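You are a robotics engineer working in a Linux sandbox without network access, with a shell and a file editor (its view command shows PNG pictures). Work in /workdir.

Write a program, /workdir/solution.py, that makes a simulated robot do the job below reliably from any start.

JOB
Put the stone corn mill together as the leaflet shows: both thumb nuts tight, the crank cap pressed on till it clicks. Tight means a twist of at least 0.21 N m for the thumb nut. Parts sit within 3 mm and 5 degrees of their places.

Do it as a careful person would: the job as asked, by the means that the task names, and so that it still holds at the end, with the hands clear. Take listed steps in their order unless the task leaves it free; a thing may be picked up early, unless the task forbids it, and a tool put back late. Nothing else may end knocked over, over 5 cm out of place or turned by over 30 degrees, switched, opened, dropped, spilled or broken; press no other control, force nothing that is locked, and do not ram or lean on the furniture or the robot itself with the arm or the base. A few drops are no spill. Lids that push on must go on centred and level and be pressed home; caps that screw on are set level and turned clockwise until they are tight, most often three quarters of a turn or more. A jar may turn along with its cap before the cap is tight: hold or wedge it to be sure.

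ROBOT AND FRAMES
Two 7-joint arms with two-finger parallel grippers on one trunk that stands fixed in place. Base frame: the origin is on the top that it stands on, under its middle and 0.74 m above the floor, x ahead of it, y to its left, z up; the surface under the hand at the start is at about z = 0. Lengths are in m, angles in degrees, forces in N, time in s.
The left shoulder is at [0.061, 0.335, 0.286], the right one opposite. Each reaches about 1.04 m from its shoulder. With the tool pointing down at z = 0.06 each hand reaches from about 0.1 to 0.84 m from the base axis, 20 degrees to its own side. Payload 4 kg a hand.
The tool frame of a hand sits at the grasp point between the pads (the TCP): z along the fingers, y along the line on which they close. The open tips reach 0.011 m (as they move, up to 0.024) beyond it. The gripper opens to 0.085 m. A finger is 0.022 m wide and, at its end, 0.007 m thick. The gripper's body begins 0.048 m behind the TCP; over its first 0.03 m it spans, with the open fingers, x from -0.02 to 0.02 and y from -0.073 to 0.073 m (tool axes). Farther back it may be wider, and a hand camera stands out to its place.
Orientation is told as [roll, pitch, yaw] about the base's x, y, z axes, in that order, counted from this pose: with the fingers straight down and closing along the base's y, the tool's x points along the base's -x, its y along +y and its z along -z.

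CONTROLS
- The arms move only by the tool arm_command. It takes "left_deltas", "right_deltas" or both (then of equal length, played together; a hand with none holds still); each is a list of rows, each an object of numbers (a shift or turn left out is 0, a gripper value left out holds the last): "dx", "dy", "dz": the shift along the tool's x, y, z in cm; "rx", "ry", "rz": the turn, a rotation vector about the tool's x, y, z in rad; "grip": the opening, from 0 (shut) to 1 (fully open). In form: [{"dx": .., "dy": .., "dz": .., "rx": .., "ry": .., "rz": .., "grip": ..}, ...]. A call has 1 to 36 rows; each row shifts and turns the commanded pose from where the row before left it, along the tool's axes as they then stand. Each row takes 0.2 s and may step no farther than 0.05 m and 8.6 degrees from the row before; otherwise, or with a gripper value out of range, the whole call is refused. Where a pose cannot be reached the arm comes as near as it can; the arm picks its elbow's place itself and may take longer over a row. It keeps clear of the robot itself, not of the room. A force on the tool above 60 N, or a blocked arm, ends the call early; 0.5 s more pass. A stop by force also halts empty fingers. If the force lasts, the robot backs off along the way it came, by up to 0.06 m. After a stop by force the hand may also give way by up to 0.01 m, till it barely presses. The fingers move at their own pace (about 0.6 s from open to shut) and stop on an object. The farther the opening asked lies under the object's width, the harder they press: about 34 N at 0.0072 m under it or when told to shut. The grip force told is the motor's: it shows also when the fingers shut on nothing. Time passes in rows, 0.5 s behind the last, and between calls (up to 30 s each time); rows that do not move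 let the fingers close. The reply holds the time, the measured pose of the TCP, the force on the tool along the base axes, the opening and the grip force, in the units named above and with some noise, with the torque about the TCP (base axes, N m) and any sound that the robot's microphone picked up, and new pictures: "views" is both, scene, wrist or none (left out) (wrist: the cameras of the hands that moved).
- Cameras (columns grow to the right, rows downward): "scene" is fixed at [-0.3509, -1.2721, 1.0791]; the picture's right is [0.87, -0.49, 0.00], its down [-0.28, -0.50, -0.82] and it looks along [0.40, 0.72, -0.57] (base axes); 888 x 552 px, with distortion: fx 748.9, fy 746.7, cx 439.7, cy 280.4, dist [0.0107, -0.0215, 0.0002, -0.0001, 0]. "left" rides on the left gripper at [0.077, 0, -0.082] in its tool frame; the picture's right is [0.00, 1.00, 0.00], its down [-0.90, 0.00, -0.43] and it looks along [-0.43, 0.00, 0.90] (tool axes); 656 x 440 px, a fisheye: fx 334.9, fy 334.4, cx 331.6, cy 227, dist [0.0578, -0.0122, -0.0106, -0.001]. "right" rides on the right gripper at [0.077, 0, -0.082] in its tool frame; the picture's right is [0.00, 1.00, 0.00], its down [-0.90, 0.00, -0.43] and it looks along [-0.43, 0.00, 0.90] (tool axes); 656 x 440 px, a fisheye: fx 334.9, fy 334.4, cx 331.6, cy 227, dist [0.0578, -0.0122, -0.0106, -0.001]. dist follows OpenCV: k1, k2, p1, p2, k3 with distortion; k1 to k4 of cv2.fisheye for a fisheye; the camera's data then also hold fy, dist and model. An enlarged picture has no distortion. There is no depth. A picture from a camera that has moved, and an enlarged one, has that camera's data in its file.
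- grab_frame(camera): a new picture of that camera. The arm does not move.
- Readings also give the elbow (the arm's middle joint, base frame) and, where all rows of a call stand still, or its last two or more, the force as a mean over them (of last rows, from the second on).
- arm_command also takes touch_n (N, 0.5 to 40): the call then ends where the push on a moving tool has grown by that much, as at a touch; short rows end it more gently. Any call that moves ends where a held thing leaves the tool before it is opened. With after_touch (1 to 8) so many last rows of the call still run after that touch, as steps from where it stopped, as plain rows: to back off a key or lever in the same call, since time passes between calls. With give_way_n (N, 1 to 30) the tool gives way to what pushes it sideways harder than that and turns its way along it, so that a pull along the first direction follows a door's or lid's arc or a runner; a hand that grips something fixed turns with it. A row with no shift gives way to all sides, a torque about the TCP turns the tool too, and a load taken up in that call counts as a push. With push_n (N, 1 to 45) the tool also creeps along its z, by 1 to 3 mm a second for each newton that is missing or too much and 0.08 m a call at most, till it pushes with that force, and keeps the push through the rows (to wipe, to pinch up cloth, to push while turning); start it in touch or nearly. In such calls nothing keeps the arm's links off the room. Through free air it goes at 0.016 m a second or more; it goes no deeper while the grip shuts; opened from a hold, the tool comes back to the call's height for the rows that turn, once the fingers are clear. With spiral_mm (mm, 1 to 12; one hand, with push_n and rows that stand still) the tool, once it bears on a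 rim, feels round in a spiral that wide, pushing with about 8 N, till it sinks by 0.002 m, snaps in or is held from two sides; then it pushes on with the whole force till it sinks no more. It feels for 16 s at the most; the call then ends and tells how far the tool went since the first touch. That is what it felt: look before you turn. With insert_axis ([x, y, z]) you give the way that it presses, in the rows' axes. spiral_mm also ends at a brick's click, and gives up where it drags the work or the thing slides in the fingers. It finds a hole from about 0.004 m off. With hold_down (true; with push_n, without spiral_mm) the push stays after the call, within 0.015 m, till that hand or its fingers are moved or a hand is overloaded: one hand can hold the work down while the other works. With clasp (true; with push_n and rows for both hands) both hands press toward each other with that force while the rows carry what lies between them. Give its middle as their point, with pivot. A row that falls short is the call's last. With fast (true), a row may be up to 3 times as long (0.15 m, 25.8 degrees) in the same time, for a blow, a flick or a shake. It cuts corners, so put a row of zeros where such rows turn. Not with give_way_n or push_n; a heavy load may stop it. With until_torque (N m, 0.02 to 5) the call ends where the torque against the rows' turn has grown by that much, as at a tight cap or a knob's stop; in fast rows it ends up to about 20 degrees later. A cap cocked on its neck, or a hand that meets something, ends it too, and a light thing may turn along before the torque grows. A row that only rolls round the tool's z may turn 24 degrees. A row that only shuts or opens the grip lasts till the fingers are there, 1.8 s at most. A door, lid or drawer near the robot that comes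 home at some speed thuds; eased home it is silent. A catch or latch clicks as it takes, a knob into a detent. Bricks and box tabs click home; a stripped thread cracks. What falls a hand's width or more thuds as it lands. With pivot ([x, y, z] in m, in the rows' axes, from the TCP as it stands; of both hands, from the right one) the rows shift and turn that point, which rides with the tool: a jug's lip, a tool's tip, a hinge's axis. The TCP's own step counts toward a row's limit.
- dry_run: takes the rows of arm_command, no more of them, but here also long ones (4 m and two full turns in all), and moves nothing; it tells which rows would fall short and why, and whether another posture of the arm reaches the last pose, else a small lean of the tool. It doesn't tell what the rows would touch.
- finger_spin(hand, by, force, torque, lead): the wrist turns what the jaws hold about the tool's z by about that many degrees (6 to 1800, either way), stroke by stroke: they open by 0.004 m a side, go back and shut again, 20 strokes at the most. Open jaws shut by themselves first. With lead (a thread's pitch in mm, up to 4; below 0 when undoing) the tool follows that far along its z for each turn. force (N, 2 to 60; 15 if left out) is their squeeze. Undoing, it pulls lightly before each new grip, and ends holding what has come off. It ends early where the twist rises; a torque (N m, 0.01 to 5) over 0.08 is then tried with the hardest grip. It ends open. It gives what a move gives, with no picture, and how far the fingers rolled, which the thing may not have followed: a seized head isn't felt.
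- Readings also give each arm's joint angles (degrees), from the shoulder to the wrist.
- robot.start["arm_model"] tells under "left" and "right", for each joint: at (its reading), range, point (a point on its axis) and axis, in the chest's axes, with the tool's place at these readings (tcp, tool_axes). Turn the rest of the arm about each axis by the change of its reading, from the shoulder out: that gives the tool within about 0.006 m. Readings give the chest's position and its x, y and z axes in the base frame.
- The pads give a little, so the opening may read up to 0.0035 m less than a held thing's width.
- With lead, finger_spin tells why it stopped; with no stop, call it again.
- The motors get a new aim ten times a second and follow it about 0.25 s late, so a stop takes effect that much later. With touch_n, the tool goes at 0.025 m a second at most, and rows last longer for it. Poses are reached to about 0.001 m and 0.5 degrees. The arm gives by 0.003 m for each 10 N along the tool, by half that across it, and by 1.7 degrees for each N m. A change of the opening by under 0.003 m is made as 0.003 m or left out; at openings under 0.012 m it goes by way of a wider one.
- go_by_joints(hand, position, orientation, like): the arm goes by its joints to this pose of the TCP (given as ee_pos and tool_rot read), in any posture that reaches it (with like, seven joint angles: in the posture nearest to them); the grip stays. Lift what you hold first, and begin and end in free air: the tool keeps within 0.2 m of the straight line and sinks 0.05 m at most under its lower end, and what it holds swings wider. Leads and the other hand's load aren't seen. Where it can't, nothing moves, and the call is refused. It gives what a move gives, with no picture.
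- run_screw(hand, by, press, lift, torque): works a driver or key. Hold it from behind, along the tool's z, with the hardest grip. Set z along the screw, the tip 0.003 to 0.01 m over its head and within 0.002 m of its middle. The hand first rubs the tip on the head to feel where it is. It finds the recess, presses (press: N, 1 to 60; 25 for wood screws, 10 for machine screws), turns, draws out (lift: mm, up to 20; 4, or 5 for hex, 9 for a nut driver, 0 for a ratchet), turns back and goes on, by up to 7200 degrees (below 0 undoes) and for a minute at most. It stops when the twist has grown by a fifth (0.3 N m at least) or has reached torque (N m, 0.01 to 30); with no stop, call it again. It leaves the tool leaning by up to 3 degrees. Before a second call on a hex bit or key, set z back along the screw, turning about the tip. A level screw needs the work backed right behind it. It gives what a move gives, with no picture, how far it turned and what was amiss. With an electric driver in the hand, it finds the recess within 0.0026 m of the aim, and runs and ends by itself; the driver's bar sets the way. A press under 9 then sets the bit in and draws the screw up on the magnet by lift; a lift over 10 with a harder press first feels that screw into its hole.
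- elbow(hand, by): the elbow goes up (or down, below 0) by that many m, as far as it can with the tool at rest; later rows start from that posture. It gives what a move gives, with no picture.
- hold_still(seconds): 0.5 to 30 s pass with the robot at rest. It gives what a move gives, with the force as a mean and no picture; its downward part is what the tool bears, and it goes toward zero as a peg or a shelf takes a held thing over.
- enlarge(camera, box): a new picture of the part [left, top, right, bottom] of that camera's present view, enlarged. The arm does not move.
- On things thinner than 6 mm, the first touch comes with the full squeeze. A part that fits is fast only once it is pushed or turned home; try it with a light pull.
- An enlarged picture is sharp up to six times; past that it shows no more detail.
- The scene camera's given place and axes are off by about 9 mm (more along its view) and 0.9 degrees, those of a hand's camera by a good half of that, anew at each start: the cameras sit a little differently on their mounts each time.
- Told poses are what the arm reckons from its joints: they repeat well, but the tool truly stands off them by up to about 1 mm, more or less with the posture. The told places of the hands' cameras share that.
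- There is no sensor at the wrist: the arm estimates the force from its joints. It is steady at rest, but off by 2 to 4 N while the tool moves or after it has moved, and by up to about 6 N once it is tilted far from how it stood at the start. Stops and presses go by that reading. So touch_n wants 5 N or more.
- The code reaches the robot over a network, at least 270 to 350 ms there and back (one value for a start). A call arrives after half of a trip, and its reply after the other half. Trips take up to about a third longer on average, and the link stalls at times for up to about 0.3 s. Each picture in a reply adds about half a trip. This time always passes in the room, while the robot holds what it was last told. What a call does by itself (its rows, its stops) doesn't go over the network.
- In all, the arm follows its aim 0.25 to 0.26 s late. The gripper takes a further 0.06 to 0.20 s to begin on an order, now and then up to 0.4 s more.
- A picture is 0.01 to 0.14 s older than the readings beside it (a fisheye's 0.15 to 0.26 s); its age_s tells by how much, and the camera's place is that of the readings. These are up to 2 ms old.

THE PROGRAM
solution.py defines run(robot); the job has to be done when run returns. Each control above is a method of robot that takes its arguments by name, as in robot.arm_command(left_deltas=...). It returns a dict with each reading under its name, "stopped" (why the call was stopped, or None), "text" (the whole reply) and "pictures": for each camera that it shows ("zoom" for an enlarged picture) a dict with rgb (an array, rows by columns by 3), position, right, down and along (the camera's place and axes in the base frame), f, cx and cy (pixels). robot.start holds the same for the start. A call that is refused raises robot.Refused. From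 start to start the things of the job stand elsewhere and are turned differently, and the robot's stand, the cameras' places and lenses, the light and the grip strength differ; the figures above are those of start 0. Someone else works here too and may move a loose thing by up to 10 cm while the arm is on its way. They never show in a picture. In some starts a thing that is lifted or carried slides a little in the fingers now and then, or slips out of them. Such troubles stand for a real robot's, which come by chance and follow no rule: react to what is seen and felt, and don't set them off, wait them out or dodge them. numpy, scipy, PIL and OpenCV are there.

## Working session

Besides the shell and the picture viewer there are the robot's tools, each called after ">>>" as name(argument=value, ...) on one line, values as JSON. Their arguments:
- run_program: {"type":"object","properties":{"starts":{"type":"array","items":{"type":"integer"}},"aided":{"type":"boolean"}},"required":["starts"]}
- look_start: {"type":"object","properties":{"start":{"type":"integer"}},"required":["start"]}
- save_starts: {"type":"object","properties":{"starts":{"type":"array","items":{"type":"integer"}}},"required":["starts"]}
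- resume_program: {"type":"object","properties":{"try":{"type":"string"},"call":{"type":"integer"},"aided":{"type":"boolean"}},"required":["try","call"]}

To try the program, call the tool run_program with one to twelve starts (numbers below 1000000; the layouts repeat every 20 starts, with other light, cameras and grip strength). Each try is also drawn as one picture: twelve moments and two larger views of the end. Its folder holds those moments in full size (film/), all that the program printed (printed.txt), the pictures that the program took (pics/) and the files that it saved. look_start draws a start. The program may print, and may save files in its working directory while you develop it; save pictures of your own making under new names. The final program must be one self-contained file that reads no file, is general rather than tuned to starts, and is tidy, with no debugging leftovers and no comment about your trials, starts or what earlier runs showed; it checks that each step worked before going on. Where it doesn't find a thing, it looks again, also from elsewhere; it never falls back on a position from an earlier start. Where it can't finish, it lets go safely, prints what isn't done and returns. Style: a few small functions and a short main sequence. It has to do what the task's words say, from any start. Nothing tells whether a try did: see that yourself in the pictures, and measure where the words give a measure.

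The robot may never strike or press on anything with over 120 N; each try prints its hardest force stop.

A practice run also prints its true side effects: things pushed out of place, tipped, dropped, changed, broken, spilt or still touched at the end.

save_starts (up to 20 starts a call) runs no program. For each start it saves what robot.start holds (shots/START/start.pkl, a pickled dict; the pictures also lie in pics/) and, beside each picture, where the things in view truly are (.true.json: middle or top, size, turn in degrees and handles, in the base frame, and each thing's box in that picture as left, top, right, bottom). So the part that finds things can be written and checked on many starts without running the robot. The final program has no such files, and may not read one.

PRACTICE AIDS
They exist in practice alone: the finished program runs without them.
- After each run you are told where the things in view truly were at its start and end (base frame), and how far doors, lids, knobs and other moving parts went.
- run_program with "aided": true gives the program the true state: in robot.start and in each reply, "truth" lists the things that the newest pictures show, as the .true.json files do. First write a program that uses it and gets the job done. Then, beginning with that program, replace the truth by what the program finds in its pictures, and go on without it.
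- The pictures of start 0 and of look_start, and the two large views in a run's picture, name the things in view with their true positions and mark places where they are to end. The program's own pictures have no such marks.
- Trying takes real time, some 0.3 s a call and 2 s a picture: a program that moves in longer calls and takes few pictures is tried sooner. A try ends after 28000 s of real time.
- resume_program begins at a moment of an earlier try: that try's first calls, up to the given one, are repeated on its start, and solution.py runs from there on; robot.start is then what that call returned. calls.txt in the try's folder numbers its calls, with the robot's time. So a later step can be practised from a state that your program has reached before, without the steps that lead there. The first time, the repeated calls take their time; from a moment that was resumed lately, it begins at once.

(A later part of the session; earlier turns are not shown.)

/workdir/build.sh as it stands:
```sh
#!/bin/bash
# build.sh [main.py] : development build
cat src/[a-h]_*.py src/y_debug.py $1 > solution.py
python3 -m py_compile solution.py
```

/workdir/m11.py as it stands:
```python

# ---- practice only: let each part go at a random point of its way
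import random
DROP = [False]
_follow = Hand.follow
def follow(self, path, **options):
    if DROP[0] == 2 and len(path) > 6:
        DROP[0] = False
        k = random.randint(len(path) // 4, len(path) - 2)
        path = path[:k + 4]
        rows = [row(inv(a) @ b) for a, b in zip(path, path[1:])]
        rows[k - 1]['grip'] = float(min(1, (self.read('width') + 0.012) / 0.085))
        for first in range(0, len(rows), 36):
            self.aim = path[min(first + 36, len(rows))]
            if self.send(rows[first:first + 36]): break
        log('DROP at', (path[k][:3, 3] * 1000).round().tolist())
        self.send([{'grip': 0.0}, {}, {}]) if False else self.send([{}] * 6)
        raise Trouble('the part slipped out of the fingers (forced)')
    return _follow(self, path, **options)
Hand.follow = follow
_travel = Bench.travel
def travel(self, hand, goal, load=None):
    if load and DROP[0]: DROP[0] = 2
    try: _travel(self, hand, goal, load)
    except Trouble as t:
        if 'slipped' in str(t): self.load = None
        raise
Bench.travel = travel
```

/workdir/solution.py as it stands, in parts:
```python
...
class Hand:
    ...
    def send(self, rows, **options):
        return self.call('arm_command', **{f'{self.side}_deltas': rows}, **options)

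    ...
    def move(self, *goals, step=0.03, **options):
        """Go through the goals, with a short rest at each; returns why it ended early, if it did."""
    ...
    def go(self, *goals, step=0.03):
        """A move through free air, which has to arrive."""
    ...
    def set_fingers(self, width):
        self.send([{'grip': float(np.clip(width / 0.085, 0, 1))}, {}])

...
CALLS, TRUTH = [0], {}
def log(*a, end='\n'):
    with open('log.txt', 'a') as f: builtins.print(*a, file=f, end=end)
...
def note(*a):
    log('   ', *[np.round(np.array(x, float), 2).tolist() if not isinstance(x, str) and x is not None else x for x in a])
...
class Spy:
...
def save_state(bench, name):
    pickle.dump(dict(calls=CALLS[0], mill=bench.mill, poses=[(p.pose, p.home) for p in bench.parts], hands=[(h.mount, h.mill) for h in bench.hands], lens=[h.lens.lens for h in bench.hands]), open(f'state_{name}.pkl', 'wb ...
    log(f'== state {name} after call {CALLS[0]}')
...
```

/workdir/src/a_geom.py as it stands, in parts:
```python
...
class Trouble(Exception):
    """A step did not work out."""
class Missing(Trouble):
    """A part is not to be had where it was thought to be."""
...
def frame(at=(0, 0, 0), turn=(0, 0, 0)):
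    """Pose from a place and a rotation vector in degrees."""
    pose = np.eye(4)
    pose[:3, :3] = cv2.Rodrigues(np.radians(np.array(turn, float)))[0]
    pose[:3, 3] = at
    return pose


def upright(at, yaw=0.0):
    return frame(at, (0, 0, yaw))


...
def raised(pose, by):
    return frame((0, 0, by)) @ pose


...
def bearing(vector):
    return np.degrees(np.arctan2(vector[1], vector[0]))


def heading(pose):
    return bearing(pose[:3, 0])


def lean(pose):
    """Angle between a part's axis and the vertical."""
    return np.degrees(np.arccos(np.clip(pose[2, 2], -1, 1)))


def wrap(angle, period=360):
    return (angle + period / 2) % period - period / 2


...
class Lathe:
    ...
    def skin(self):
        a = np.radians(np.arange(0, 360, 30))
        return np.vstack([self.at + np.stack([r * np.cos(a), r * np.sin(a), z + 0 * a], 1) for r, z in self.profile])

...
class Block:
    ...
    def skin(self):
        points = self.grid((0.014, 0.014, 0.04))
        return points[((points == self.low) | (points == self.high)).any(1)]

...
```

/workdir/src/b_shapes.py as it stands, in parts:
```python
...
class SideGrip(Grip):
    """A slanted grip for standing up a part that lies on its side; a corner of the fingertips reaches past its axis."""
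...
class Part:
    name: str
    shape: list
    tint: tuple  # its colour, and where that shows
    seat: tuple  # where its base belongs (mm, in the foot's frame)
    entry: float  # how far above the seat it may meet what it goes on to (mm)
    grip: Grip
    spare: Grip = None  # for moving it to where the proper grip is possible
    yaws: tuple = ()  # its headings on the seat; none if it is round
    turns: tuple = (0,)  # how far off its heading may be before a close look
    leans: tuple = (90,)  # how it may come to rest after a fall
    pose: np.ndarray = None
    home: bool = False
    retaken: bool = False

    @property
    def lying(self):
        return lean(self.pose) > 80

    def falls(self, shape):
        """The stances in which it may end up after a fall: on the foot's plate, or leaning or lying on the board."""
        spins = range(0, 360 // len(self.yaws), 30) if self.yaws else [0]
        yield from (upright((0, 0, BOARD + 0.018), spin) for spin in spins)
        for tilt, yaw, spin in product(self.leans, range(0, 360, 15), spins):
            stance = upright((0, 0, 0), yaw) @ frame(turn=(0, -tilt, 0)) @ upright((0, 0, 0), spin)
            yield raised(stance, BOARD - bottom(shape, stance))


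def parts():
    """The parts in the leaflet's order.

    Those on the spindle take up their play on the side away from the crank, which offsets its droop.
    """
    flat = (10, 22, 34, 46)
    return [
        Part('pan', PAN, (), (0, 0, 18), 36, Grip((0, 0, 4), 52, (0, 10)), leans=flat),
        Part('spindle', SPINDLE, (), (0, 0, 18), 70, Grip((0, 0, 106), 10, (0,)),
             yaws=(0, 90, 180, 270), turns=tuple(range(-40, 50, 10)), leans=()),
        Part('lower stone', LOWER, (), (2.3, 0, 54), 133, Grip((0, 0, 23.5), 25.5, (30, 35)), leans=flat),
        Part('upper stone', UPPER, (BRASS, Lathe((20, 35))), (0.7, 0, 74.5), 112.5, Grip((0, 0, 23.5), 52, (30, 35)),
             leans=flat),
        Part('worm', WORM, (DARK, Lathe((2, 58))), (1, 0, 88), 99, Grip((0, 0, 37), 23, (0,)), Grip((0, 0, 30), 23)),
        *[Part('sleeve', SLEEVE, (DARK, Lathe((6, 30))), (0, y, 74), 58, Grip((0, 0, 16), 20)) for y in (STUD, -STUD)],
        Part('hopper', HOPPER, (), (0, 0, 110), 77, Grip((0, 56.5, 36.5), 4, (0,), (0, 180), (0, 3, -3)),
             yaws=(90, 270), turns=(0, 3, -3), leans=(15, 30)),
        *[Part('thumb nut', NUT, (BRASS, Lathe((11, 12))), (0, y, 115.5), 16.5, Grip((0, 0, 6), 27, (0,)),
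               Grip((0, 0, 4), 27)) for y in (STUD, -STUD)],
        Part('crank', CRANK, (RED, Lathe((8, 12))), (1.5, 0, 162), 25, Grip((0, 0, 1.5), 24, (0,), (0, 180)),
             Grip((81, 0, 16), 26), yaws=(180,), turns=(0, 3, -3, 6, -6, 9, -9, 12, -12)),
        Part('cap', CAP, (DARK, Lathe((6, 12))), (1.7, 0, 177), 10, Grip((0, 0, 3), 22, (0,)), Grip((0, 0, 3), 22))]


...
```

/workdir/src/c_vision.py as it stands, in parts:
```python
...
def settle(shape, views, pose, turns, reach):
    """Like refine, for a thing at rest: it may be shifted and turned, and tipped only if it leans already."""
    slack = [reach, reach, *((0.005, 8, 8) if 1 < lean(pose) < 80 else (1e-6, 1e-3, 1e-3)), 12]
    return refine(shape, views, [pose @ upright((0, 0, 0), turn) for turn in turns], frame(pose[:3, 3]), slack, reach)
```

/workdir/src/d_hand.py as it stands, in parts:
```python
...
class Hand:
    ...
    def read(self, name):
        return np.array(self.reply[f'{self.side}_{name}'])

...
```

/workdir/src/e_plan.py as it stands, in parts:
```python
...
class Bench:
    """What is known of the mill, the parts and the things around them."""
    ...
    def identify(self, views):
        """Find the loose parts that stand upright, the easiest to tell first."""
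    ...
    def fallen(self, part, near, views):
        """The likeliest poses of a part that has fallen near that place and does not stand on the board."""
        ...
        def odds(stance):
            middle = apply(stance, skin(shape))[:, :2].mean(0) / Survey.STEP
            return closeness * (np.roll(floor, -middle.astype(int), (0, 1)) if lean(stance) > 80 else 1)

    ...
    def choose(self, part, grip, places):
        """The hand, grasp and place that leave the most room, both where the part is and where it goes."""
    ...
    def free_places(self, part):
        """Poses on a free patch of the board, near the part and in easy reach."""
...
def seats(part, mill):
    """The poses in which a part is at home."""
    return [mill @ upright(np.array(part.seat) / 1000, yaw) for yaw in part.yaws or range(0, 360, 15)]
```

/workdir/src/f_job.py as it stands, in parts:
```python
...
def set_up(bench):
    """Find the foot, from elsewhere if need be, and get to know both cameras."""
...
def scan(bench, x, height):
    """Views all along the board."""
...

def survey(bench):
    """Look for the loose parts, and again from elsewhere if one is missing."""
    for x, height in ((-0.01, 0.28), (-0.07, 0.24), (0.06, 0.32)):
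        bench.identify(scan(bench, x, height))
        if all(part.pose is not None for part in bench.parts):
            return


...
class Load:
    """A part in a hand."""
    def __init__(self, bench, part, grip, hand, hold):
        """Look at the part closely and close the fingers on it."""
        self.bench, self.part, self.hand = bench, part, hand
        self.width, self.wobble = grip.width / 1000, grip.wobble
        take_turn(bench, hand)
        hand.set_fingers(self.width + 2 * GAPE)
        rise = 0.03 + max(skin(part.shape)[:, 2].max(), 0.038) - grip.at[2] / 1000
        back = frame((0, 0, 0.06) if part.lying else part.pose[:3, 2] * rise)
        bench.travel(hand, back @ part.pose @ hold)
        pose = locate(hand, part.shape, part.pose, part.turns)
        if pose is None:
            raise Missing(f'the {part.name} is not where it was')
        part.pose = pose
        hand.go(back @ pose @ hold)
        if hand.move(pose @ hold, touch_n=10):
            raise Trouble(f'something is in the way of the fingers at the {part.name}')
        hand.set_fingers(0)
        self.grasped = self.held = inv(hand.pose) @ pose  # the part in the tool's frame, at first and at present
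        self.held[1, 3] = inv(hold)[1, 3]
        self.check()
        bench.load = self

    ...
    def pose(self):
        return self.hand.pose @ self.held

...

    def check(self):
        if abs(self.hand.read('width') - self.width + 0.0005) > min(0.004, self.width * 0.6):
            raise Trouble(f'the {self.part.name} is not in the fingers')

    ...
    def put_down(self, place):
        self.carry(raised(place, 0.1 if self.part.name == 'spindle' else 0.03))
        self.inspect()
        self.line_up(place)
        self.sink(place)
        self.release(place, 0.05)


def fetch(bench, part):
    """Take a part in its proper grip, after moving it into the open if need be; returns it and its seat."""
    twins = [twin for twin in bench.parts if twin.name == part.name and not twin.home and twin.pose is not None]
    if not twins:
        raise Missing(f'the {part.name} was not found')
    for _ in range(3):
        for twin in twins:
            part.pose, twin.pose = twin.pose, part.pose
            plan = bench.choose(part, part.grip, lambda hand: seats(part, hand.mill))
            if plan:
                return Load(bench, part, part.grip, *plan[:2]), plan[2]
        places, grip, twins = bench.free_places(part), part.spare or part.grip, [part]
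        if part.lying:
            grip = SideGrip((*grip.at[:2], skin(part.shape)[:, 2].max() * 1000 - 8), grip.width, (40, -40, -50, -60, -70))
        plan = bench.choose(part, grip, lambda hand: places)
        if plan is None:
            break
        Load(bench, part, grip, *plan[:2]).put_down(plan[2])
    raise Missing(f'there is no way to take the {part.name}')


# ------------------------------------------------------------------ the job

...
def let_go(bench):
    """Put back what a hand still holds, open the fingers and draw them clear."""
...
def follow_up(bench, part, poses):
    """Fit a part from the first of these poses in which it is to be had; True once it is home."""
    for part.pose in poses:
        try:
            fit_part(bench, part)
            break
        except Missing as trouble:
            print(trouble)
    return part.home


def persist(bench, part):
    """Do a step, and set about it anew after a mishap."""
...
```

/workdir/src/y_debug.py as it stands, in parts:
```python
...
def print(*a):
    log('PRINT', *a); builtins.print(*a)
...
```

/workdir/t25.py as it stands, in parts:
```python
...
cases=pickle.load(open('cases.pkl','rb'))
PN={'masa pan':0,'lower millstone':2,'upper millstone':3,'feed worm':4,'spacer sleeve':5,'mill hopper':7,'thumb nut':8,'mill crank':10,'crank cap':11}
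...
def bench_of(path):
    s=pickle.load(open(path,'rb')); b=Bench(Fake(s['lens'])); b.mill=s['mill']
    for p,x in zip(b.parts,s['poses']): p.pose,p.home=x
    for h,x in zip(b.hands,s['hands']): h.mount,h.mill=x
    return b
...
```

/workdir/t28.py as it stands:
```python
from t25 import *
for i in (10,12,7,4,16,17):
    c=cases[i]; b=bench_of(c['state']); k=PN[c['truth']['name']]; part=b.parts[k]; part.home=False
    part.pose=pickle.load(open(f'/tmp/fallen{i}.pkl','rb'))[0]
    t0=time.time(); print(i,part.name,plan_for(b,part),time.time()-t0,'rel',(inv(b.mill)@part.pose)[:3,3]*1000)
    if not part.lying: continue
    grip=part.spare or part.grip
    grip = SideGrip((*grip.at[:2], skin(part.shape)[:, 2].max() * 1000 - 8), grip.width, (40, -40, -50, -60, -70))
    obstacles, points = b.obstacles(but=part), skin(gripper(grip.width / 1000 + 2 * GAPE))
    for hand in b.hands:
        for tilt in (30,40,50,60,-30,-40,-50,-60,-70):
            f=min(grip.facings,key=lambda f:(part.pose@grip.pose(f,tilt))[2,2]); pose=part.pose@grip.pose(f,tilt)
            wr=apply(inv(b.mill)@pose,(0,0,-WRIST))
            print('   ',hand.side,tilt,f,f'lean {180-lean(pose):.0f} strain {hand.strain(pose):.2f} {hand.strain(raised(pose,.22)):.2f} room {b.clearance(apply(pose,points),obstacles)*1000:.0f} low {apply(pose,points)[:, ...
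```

```bash
cd /workdir; cp -r src src_bak5; python3 - <<'E'
p='src/f_job.py'; s=open(p).read()
old=s[s.index("def fetch(bench"):s.index("# ------------------------------------------------------------------ the job")]
new='''def ways_out(bench, part):
    """Grips and places for moving a part into the open; one that lies is stood up, or first turned sideways."""
    grip, places = part.spare or part.grip, bench.free_places(part)
    if not part.lying:
        return [(grip, places)]
    end = (*grip.at[:2], skin(part.shape)[:, 2].max() * 1000 - 8)
    level = upright((0, 0, 0), -bearing(part.pose[:3, 2])) @ frame(part.pose[:3, 3] * (-1, -1, 0)) @ part.pose
    return [(SideGrip(end, grip.width, (40, -40, -50, -60, -70)), places),
            (SideGrip(grip.at, grip.width, (90, -90)),
             [upright(places[0][:3, 3] * (1, 1, 0), side) @ level for side in (90, -90)])]


def move_out(bench, part):
    """Move a part to where it is easier to take."""
    for grip, places in ways_out(bench, part):
        plan = bench.choose(part, grip, lambda hand: places)
        if plan:
            return Load(bench, part, grip, *plan[:2]).put_down(plan[2])
    raise Missing(f'there is no way to take the {part.name}')


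def fetch(bench, part):
    """Take a part in its proper grip, after moving it into the open if need be; returns it and its seat."""
    twins = [twin for twin in bench.parts if twin.name == part.name and not twin.home and twin.pose is not None]
    if not twins:
        raise Missing(f'the {part.name} was not found')
    for _ in range(4):
        for twin in twins:
            part.pose, twin.pose = twin.pose, part.pose
            plan = bench.choose(part, part.grip, lambda hand: seats(part, hand.mill))
            if plan:
                return Load(bench, part, part.grip, *plan[:2]), plan[2]
        move_out(bench, part)
        twins = [part]
    raise Missing(f'the {part.name} cannot be taken as it has to be')


'''
s=s.replace(old,new)
s=s.replace('''    """Look for the loose parts, and again from elsewhere if one is missing."""
    for x, height in ((-0.01, 0.28), (-0.07, 0.24), (0.06, 0.32)):
        bench.identify(scan(bench, x, height))
        if all(part.pose is not None for part in bench.parts):
            return
''','''    """Look for the loose parts, and again from elsewhere if one is missing; returns the last views."""
    for x, height in ((-0.01, 0.28), (0.06, 0.32), (-0.07, 0.24)):
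        views = scan(bench, x, height)
        bench.identify(views)
        if all(part.pose is not None for part in bench.parts):
            break
    return views
''')
s=s.replace('''        survey(bench)
        yield part.pose
        yield from bench.fallen(part, near, scan(bench, 0.06, 0.32) + scan(bench, -0.03, 0.26))
''','''        views = survey(bench)
        yield part.pose
        yield from bench.fallen(part, near, views + scan(bench, 0.05, 0.3))
''')
s=s.replace("raise Trouble(f'something is in the way of the fingers at the {part.name}')","raise Missing(f'something is in the way of the fingers at the {part.name}')")
s=s.replace('''        self.held[1, 3] = inv(hold)[1, 3]
        self.check()
''','''        self.held[1, 3] = inv(hold)[1, 3]
        self.check(Missing)
''')
s=s.replace('''    def check(self):
        if abs(self.hand.read('width') - self.width + 0.0005) > min(0.004, self.width * 0.6):
            raise Trouble(''','''    def check(self, trouble=Trouble):
        if abs(self.hand.read('width') - self.width + 0.0005) > min(0.004, self.width * 0.6):
            raise trouble(''')
s=s.replace('''        except Missing as trouble:
            print(trouble)
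''','''        except Missing as trouble:
            print(trouble)
            let_go(bench)
''')
open(p,'w').write(s)
E
grep -n "twins" src/f_job.py; sed -n '/^def let_go/,/^def run/p' src/f_job.py
```

```text
207:    twins = [twin for twin in bench.parts if twin.name == part.name and not twin.home and twin.pose is not None]
208:    if not twins:
211:        for twin in twins:
217:        twins = [part]
def let_go(bench):
    """Put back what a hand still holds, open the fingers and draw them clear."""
    load = bench.load
    if load:
        load.hand.send([{}] * 4)
        load.width = load.hand.read('width')
        if load.width > 0.001:
            load.put_down(load.part.pose if lean(load.part.pose) < 1 else bench.free_places(load.part)[0])
        else:
            load.part.pose = load.pose
    bench.load = None
    for hand in bench.hands:
        hand.set_fingers(hand.read('width') + 2 * GAPE)
        hand.move(raised(hand.pose, max(0.28 - hand.pose[2, 3], 0)))


def recover(bench, part):
    """After a mishap: empty the hands, and see whether the part is on its seat all the same."""
    let_go(bench)
    was_home, part.home = part.home, False
    for hand in bench.hands:
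        seat = seats(part, hand.mill)[0]
        if norm((hand.pose - seat)[:2, 3]) < 0.07 and (was_home or part.name not in ('thumb nut', 'cap')):
            hand.set_fingers(0.085)
            hand.go(raised(hand.pose, 0.25 - hand.pose[2, 3]))
            if seated(hand, part, seat, 0.35 if was_home else 0.55) is not None:
                part.pose, part.home = seat, True


def leads(bench, part):
    """After a mishap, the poses in which to look for a part: upright on the board, or else fallen over."""
    recover(bench, part)
    if not part.home:
        near = (bench.mill if part.pose is None else part.pose)[:3, 3]
        views = survey(bench)
        yield part.pose
        yield from bench.fallen(part, near, views + scan(bench, 0.05, 0.3))


def follow_up(bench, part, poses):
    """Fit a part from the first of these poses in which it is to be had; True once it is home."""
    for part.pose in poses:
        try:
            fit_part(bench, part)
            break
        except Missing as trouble:
            print(trouble)
            let_go(bench)
    return part.home


def persist(bench, part):
    """Do a step, and set about it anew after a mishap."""
    for mishaps in range(5):
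        try:
            if follow_up(bench, part, leads(bench, part) if mishaps else [part.pose]):
                return
        except Trouble as trouble:
            print(trouble)
    raise Trouble(f'gave up on the {part.name}')


def run(robot):
```

```bash
cd /workdir; python3 - <<'E'
p='src/f_job.py'; s=open(p).read()
old=s[s.index("        load.width = load.hand.read('width')\n"):s.index("    bench.load = None\n    for hand in bench.hands:\n        hand.set_fingers(hand.read")]
new='''        load.width, place = load.hand.read('width'), load.part.pose
        if load.width < 0.001:
            load.part.pose = load.pose
        elif leaning(place):
            load.put_down(upright(bench.free_places(load.part)[0][:3, 3], heading(load.pose)))
        else:
            load.put_down(place)
'''
s=s.replace(old,new)
s=s.replace("frame((0, 0, 0.06) if part.lying else","frame((0, 0, 0.06) if lying(part.pose) else").replace("if not part.lying:","if not lying(part.pose):")
open(p,'w').write(s)
p='src/b_shapes.py'; s=open(p).read()
s=s.replace('''    @property
    def lying(self):
        return lean(self.pose) > 80

''','')
open(p,'w').write(s)
p='src/a_geom.py'; s=open(p).read()
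s=s.replace('''def wrap(angle''','''def lying(pose):
    return lean(pose) > 80


def leaning(pose):
    return lean(pose) > 1 and not lying(pose)


def wrap(angle''')
open(p,'w').write(s)
p='src/c_vision.py'; s=open(p).read()
s=s.replace("if 1 < lean(pose) < 80 else","if leaning(pose) else"); open(p,'w').write(s)
p='src/e_plan.py'; s=open(p).read()
s=s.replace("if lean(stance) > 80 else 1","if lying(stance) else 1"); open(p,'w').write(s)
E
cat > m13.py <<'E'
_fit = fit_part
def topple(b, part):
    state = {'n': 0}
    def trial(bench, part):
        note('===== trial', part.name); save_state(bench, CALLS[0])
        load, seat = fetch(bench, part); hand = load.hand
        if state['n'] == 0:
            state['n'] = 1
            hand.go(raised(hand.aim, 0.025), step=0.01)
            side = random.choice((1, -1)) if part.name != 'crank' else 0
            if side: hand.move(hand.aim @ frame(turn=(0, side * 38, 0)))
            else: hand.move(raised(hand.aim, 0.06) @ frame(turn=(40, 0, 0)))
            hand.set_fingers(0.06); hand.send([{}] * 5); part.pose = load.pose; bench.load = None
            raise Trouble('toppled (forced)')
        load.put_down(part.pose); part.home = True; log('RESULT', part.name, 'taken in its proper grip')
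    global fit_part
    fit_part = trial
    try: persist(b, part)
    except Trouble as t:
        log('RESULT', t); let_go(b)
    fit_part = _fit; part.home = False
def run(robot):
    b = Bench(Spy(robot)); random.seed(int(robot.start['left_ee_pos'][0] * 1e4) + int(robot.start['right_ee_pos'][1] * 1e4))
    set_up(b); survey(b)
    try:
        topple(b, b.parts[4]); topple(b, b.parts[random.choice((5, 5, 10))])
        for part in b.parts[:4]:
            DROP[0] = part.name != 'spindle'
            persist(b, part); log('RESULT', part.name, 'home')
    except Trouble as t:
        log('RESULT', t)
    except Exception:
        log(traceback.format_exc()); raise
    let_go(b)
    for t in b.hands[0].robot.grab_frame(camera='scene')['truth']: log('END', t['name'], t['centre'], 'yaw', t['yaw'], 'tilt', t['tilt'])
E
sed -i 's/^def persist(bench, part):/def persist(bench, part):/' src/f_job.py
python3 - <<'E'
s=open('/workdir/m11.py').read()
s=s.replace("k = random.randint(len(path) // 4, len(path) - 2)","k = random.randint(len(path) // 4, len(path) * 3 // 4)")
s=s.replace("if 'slipped' in str(t): self.load = None","if 'slipped' in str(t): load.part.pose = load.pose; self.load = None")
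open('/workdir/m11.py','w').write(s)
E
sed -i 's/if part.lying:/if lying(part.pose):/' t25.py; sed -i 's/part.lying/lying(part.pose)/' t28.py
cat m11.py m13.py > /tmp/main.py; ./build.sh /tmp/main.py; python3 -m pyflakes solution.py | head
cat > t29.py <<'E'
from t25 import *
for i in (10,12,7,4):
    c=cases[i]; b=bench_of(c['state']); k=PN[c['truth']['name']]; part=b.parts[k]; part.home=False
    part.pose=pickle.load(open(f'/tmp/fallen{i}.pkl','rb'))[0]
    for step in range(4):
        if b.choose(part,part.grip,lambda hand: seats(part,hand.mill)): print(i,'proper'); break
        for grip,places in ways_out(b,part):
            plan=b.choose(part,grip,lambda hand: places)
            if plan: break
        if not plan: print(i,'no way'); break
        h,hold,place=plan; print(i,part.name,h.side,grip.tilts,'pick',180-lean(part.pose@hold),'place',180-lean(place@hold),(inv(b.mill)@place)[:3,3]*1000,lean(place),bearing(place[:3,2])); part.pose=place
E
OMP_NUM_THREADS=1 python3 t29.py
```

```text
10 crank right (90, -90) pick 0.0 place 0.0 [  80.  -240.    12.6] 89.99999975527984 90.00000000000001
10 crank right (90, -90) pick 0.0 place 0.0 [ 100.  -260.    12.6] 89.99999975527984 90.0
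10 crank right (90, -90) pick 0.0 place 0.0 [ 100.  -260.    12.6] 89.99999975527984 90.0
10 crank right (90, -90) pick 0.0 place 0.0 [ 100.  -260.    12.6] 89.99999975527984 90.0
12 no way
7 no way
4 worm right (40, -40, -50, -60, -70) pick 39.9999999309841 place 50.0 [140.  80.   0.] 0.0 0.0
4 proper
python3.13: No module named pyflakes
```

```bash
cd /workdir; python3 - <<'E'
p='src/f_job.py'; s=open(p).read()
old=s[s.index("    end = (*grip.at[:2]"):s.index("def move_out")]
new='''    end = (0, 0, skin(part.shape)[:, 2].max() * 1000 - 8)
    sideways = [upright((*places[0][:2, 3], part.pose[2, 3]), side) @ frame(turn=(0, -90, 0)) for side in (90, -90)]
    return [(SideGrip(end, grip.width, (40, -40, -50, -60, -70)), places),
            (SideGrip(grip.at, grip.width, (90, -90)), sideways)]


'''
s=s.replace(old,new); open(p,'w').write(s)
p='src/b_shapes.py'; s=open(p).read()
s=s.replace("turns=(0, 3, -3, 6, -6, 9, -9, 12, -12)),","turns=(0, 3, -3, 6, -6, 9, -9, 12, -12), leans=()),")
open(p,'w').write(s)
s=open('m13.py').read()
s=s.replace("random.choice((5, 5, 10))","5"); open('m13.py','w').write(s)
E
cat m11.py m13.py > /tmp/main.py; ./build.sh /tmp/main.py; awk 'length>120' src/[a-f]*.py; sed -i 's/(10,12,7,4)/(12,7,4)/' t29.py; OMP_NUM_THREADS=1 python3 t29.py
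```

```text
    note('seated', quality, (inv(hand.mill) @ found)[:3, 3] * 1000 - np.array(part.seat) * (0, 1, 1), turn_of(inv(guesses[0]) @ found))
        note('in hand', quality, (inv(pads) @ found @ inv(pose) @ pads)[:3, 3] * 1000, turn_of(inv(pads) @ found @ inv(pose) @ pads))
12 no way
7 no way
4 worm right (40, -40, -50, -60, -70) pick 39.9999999309841 place 50.0 [140.  80.   0.] 0.0 0.0
4 proper
```

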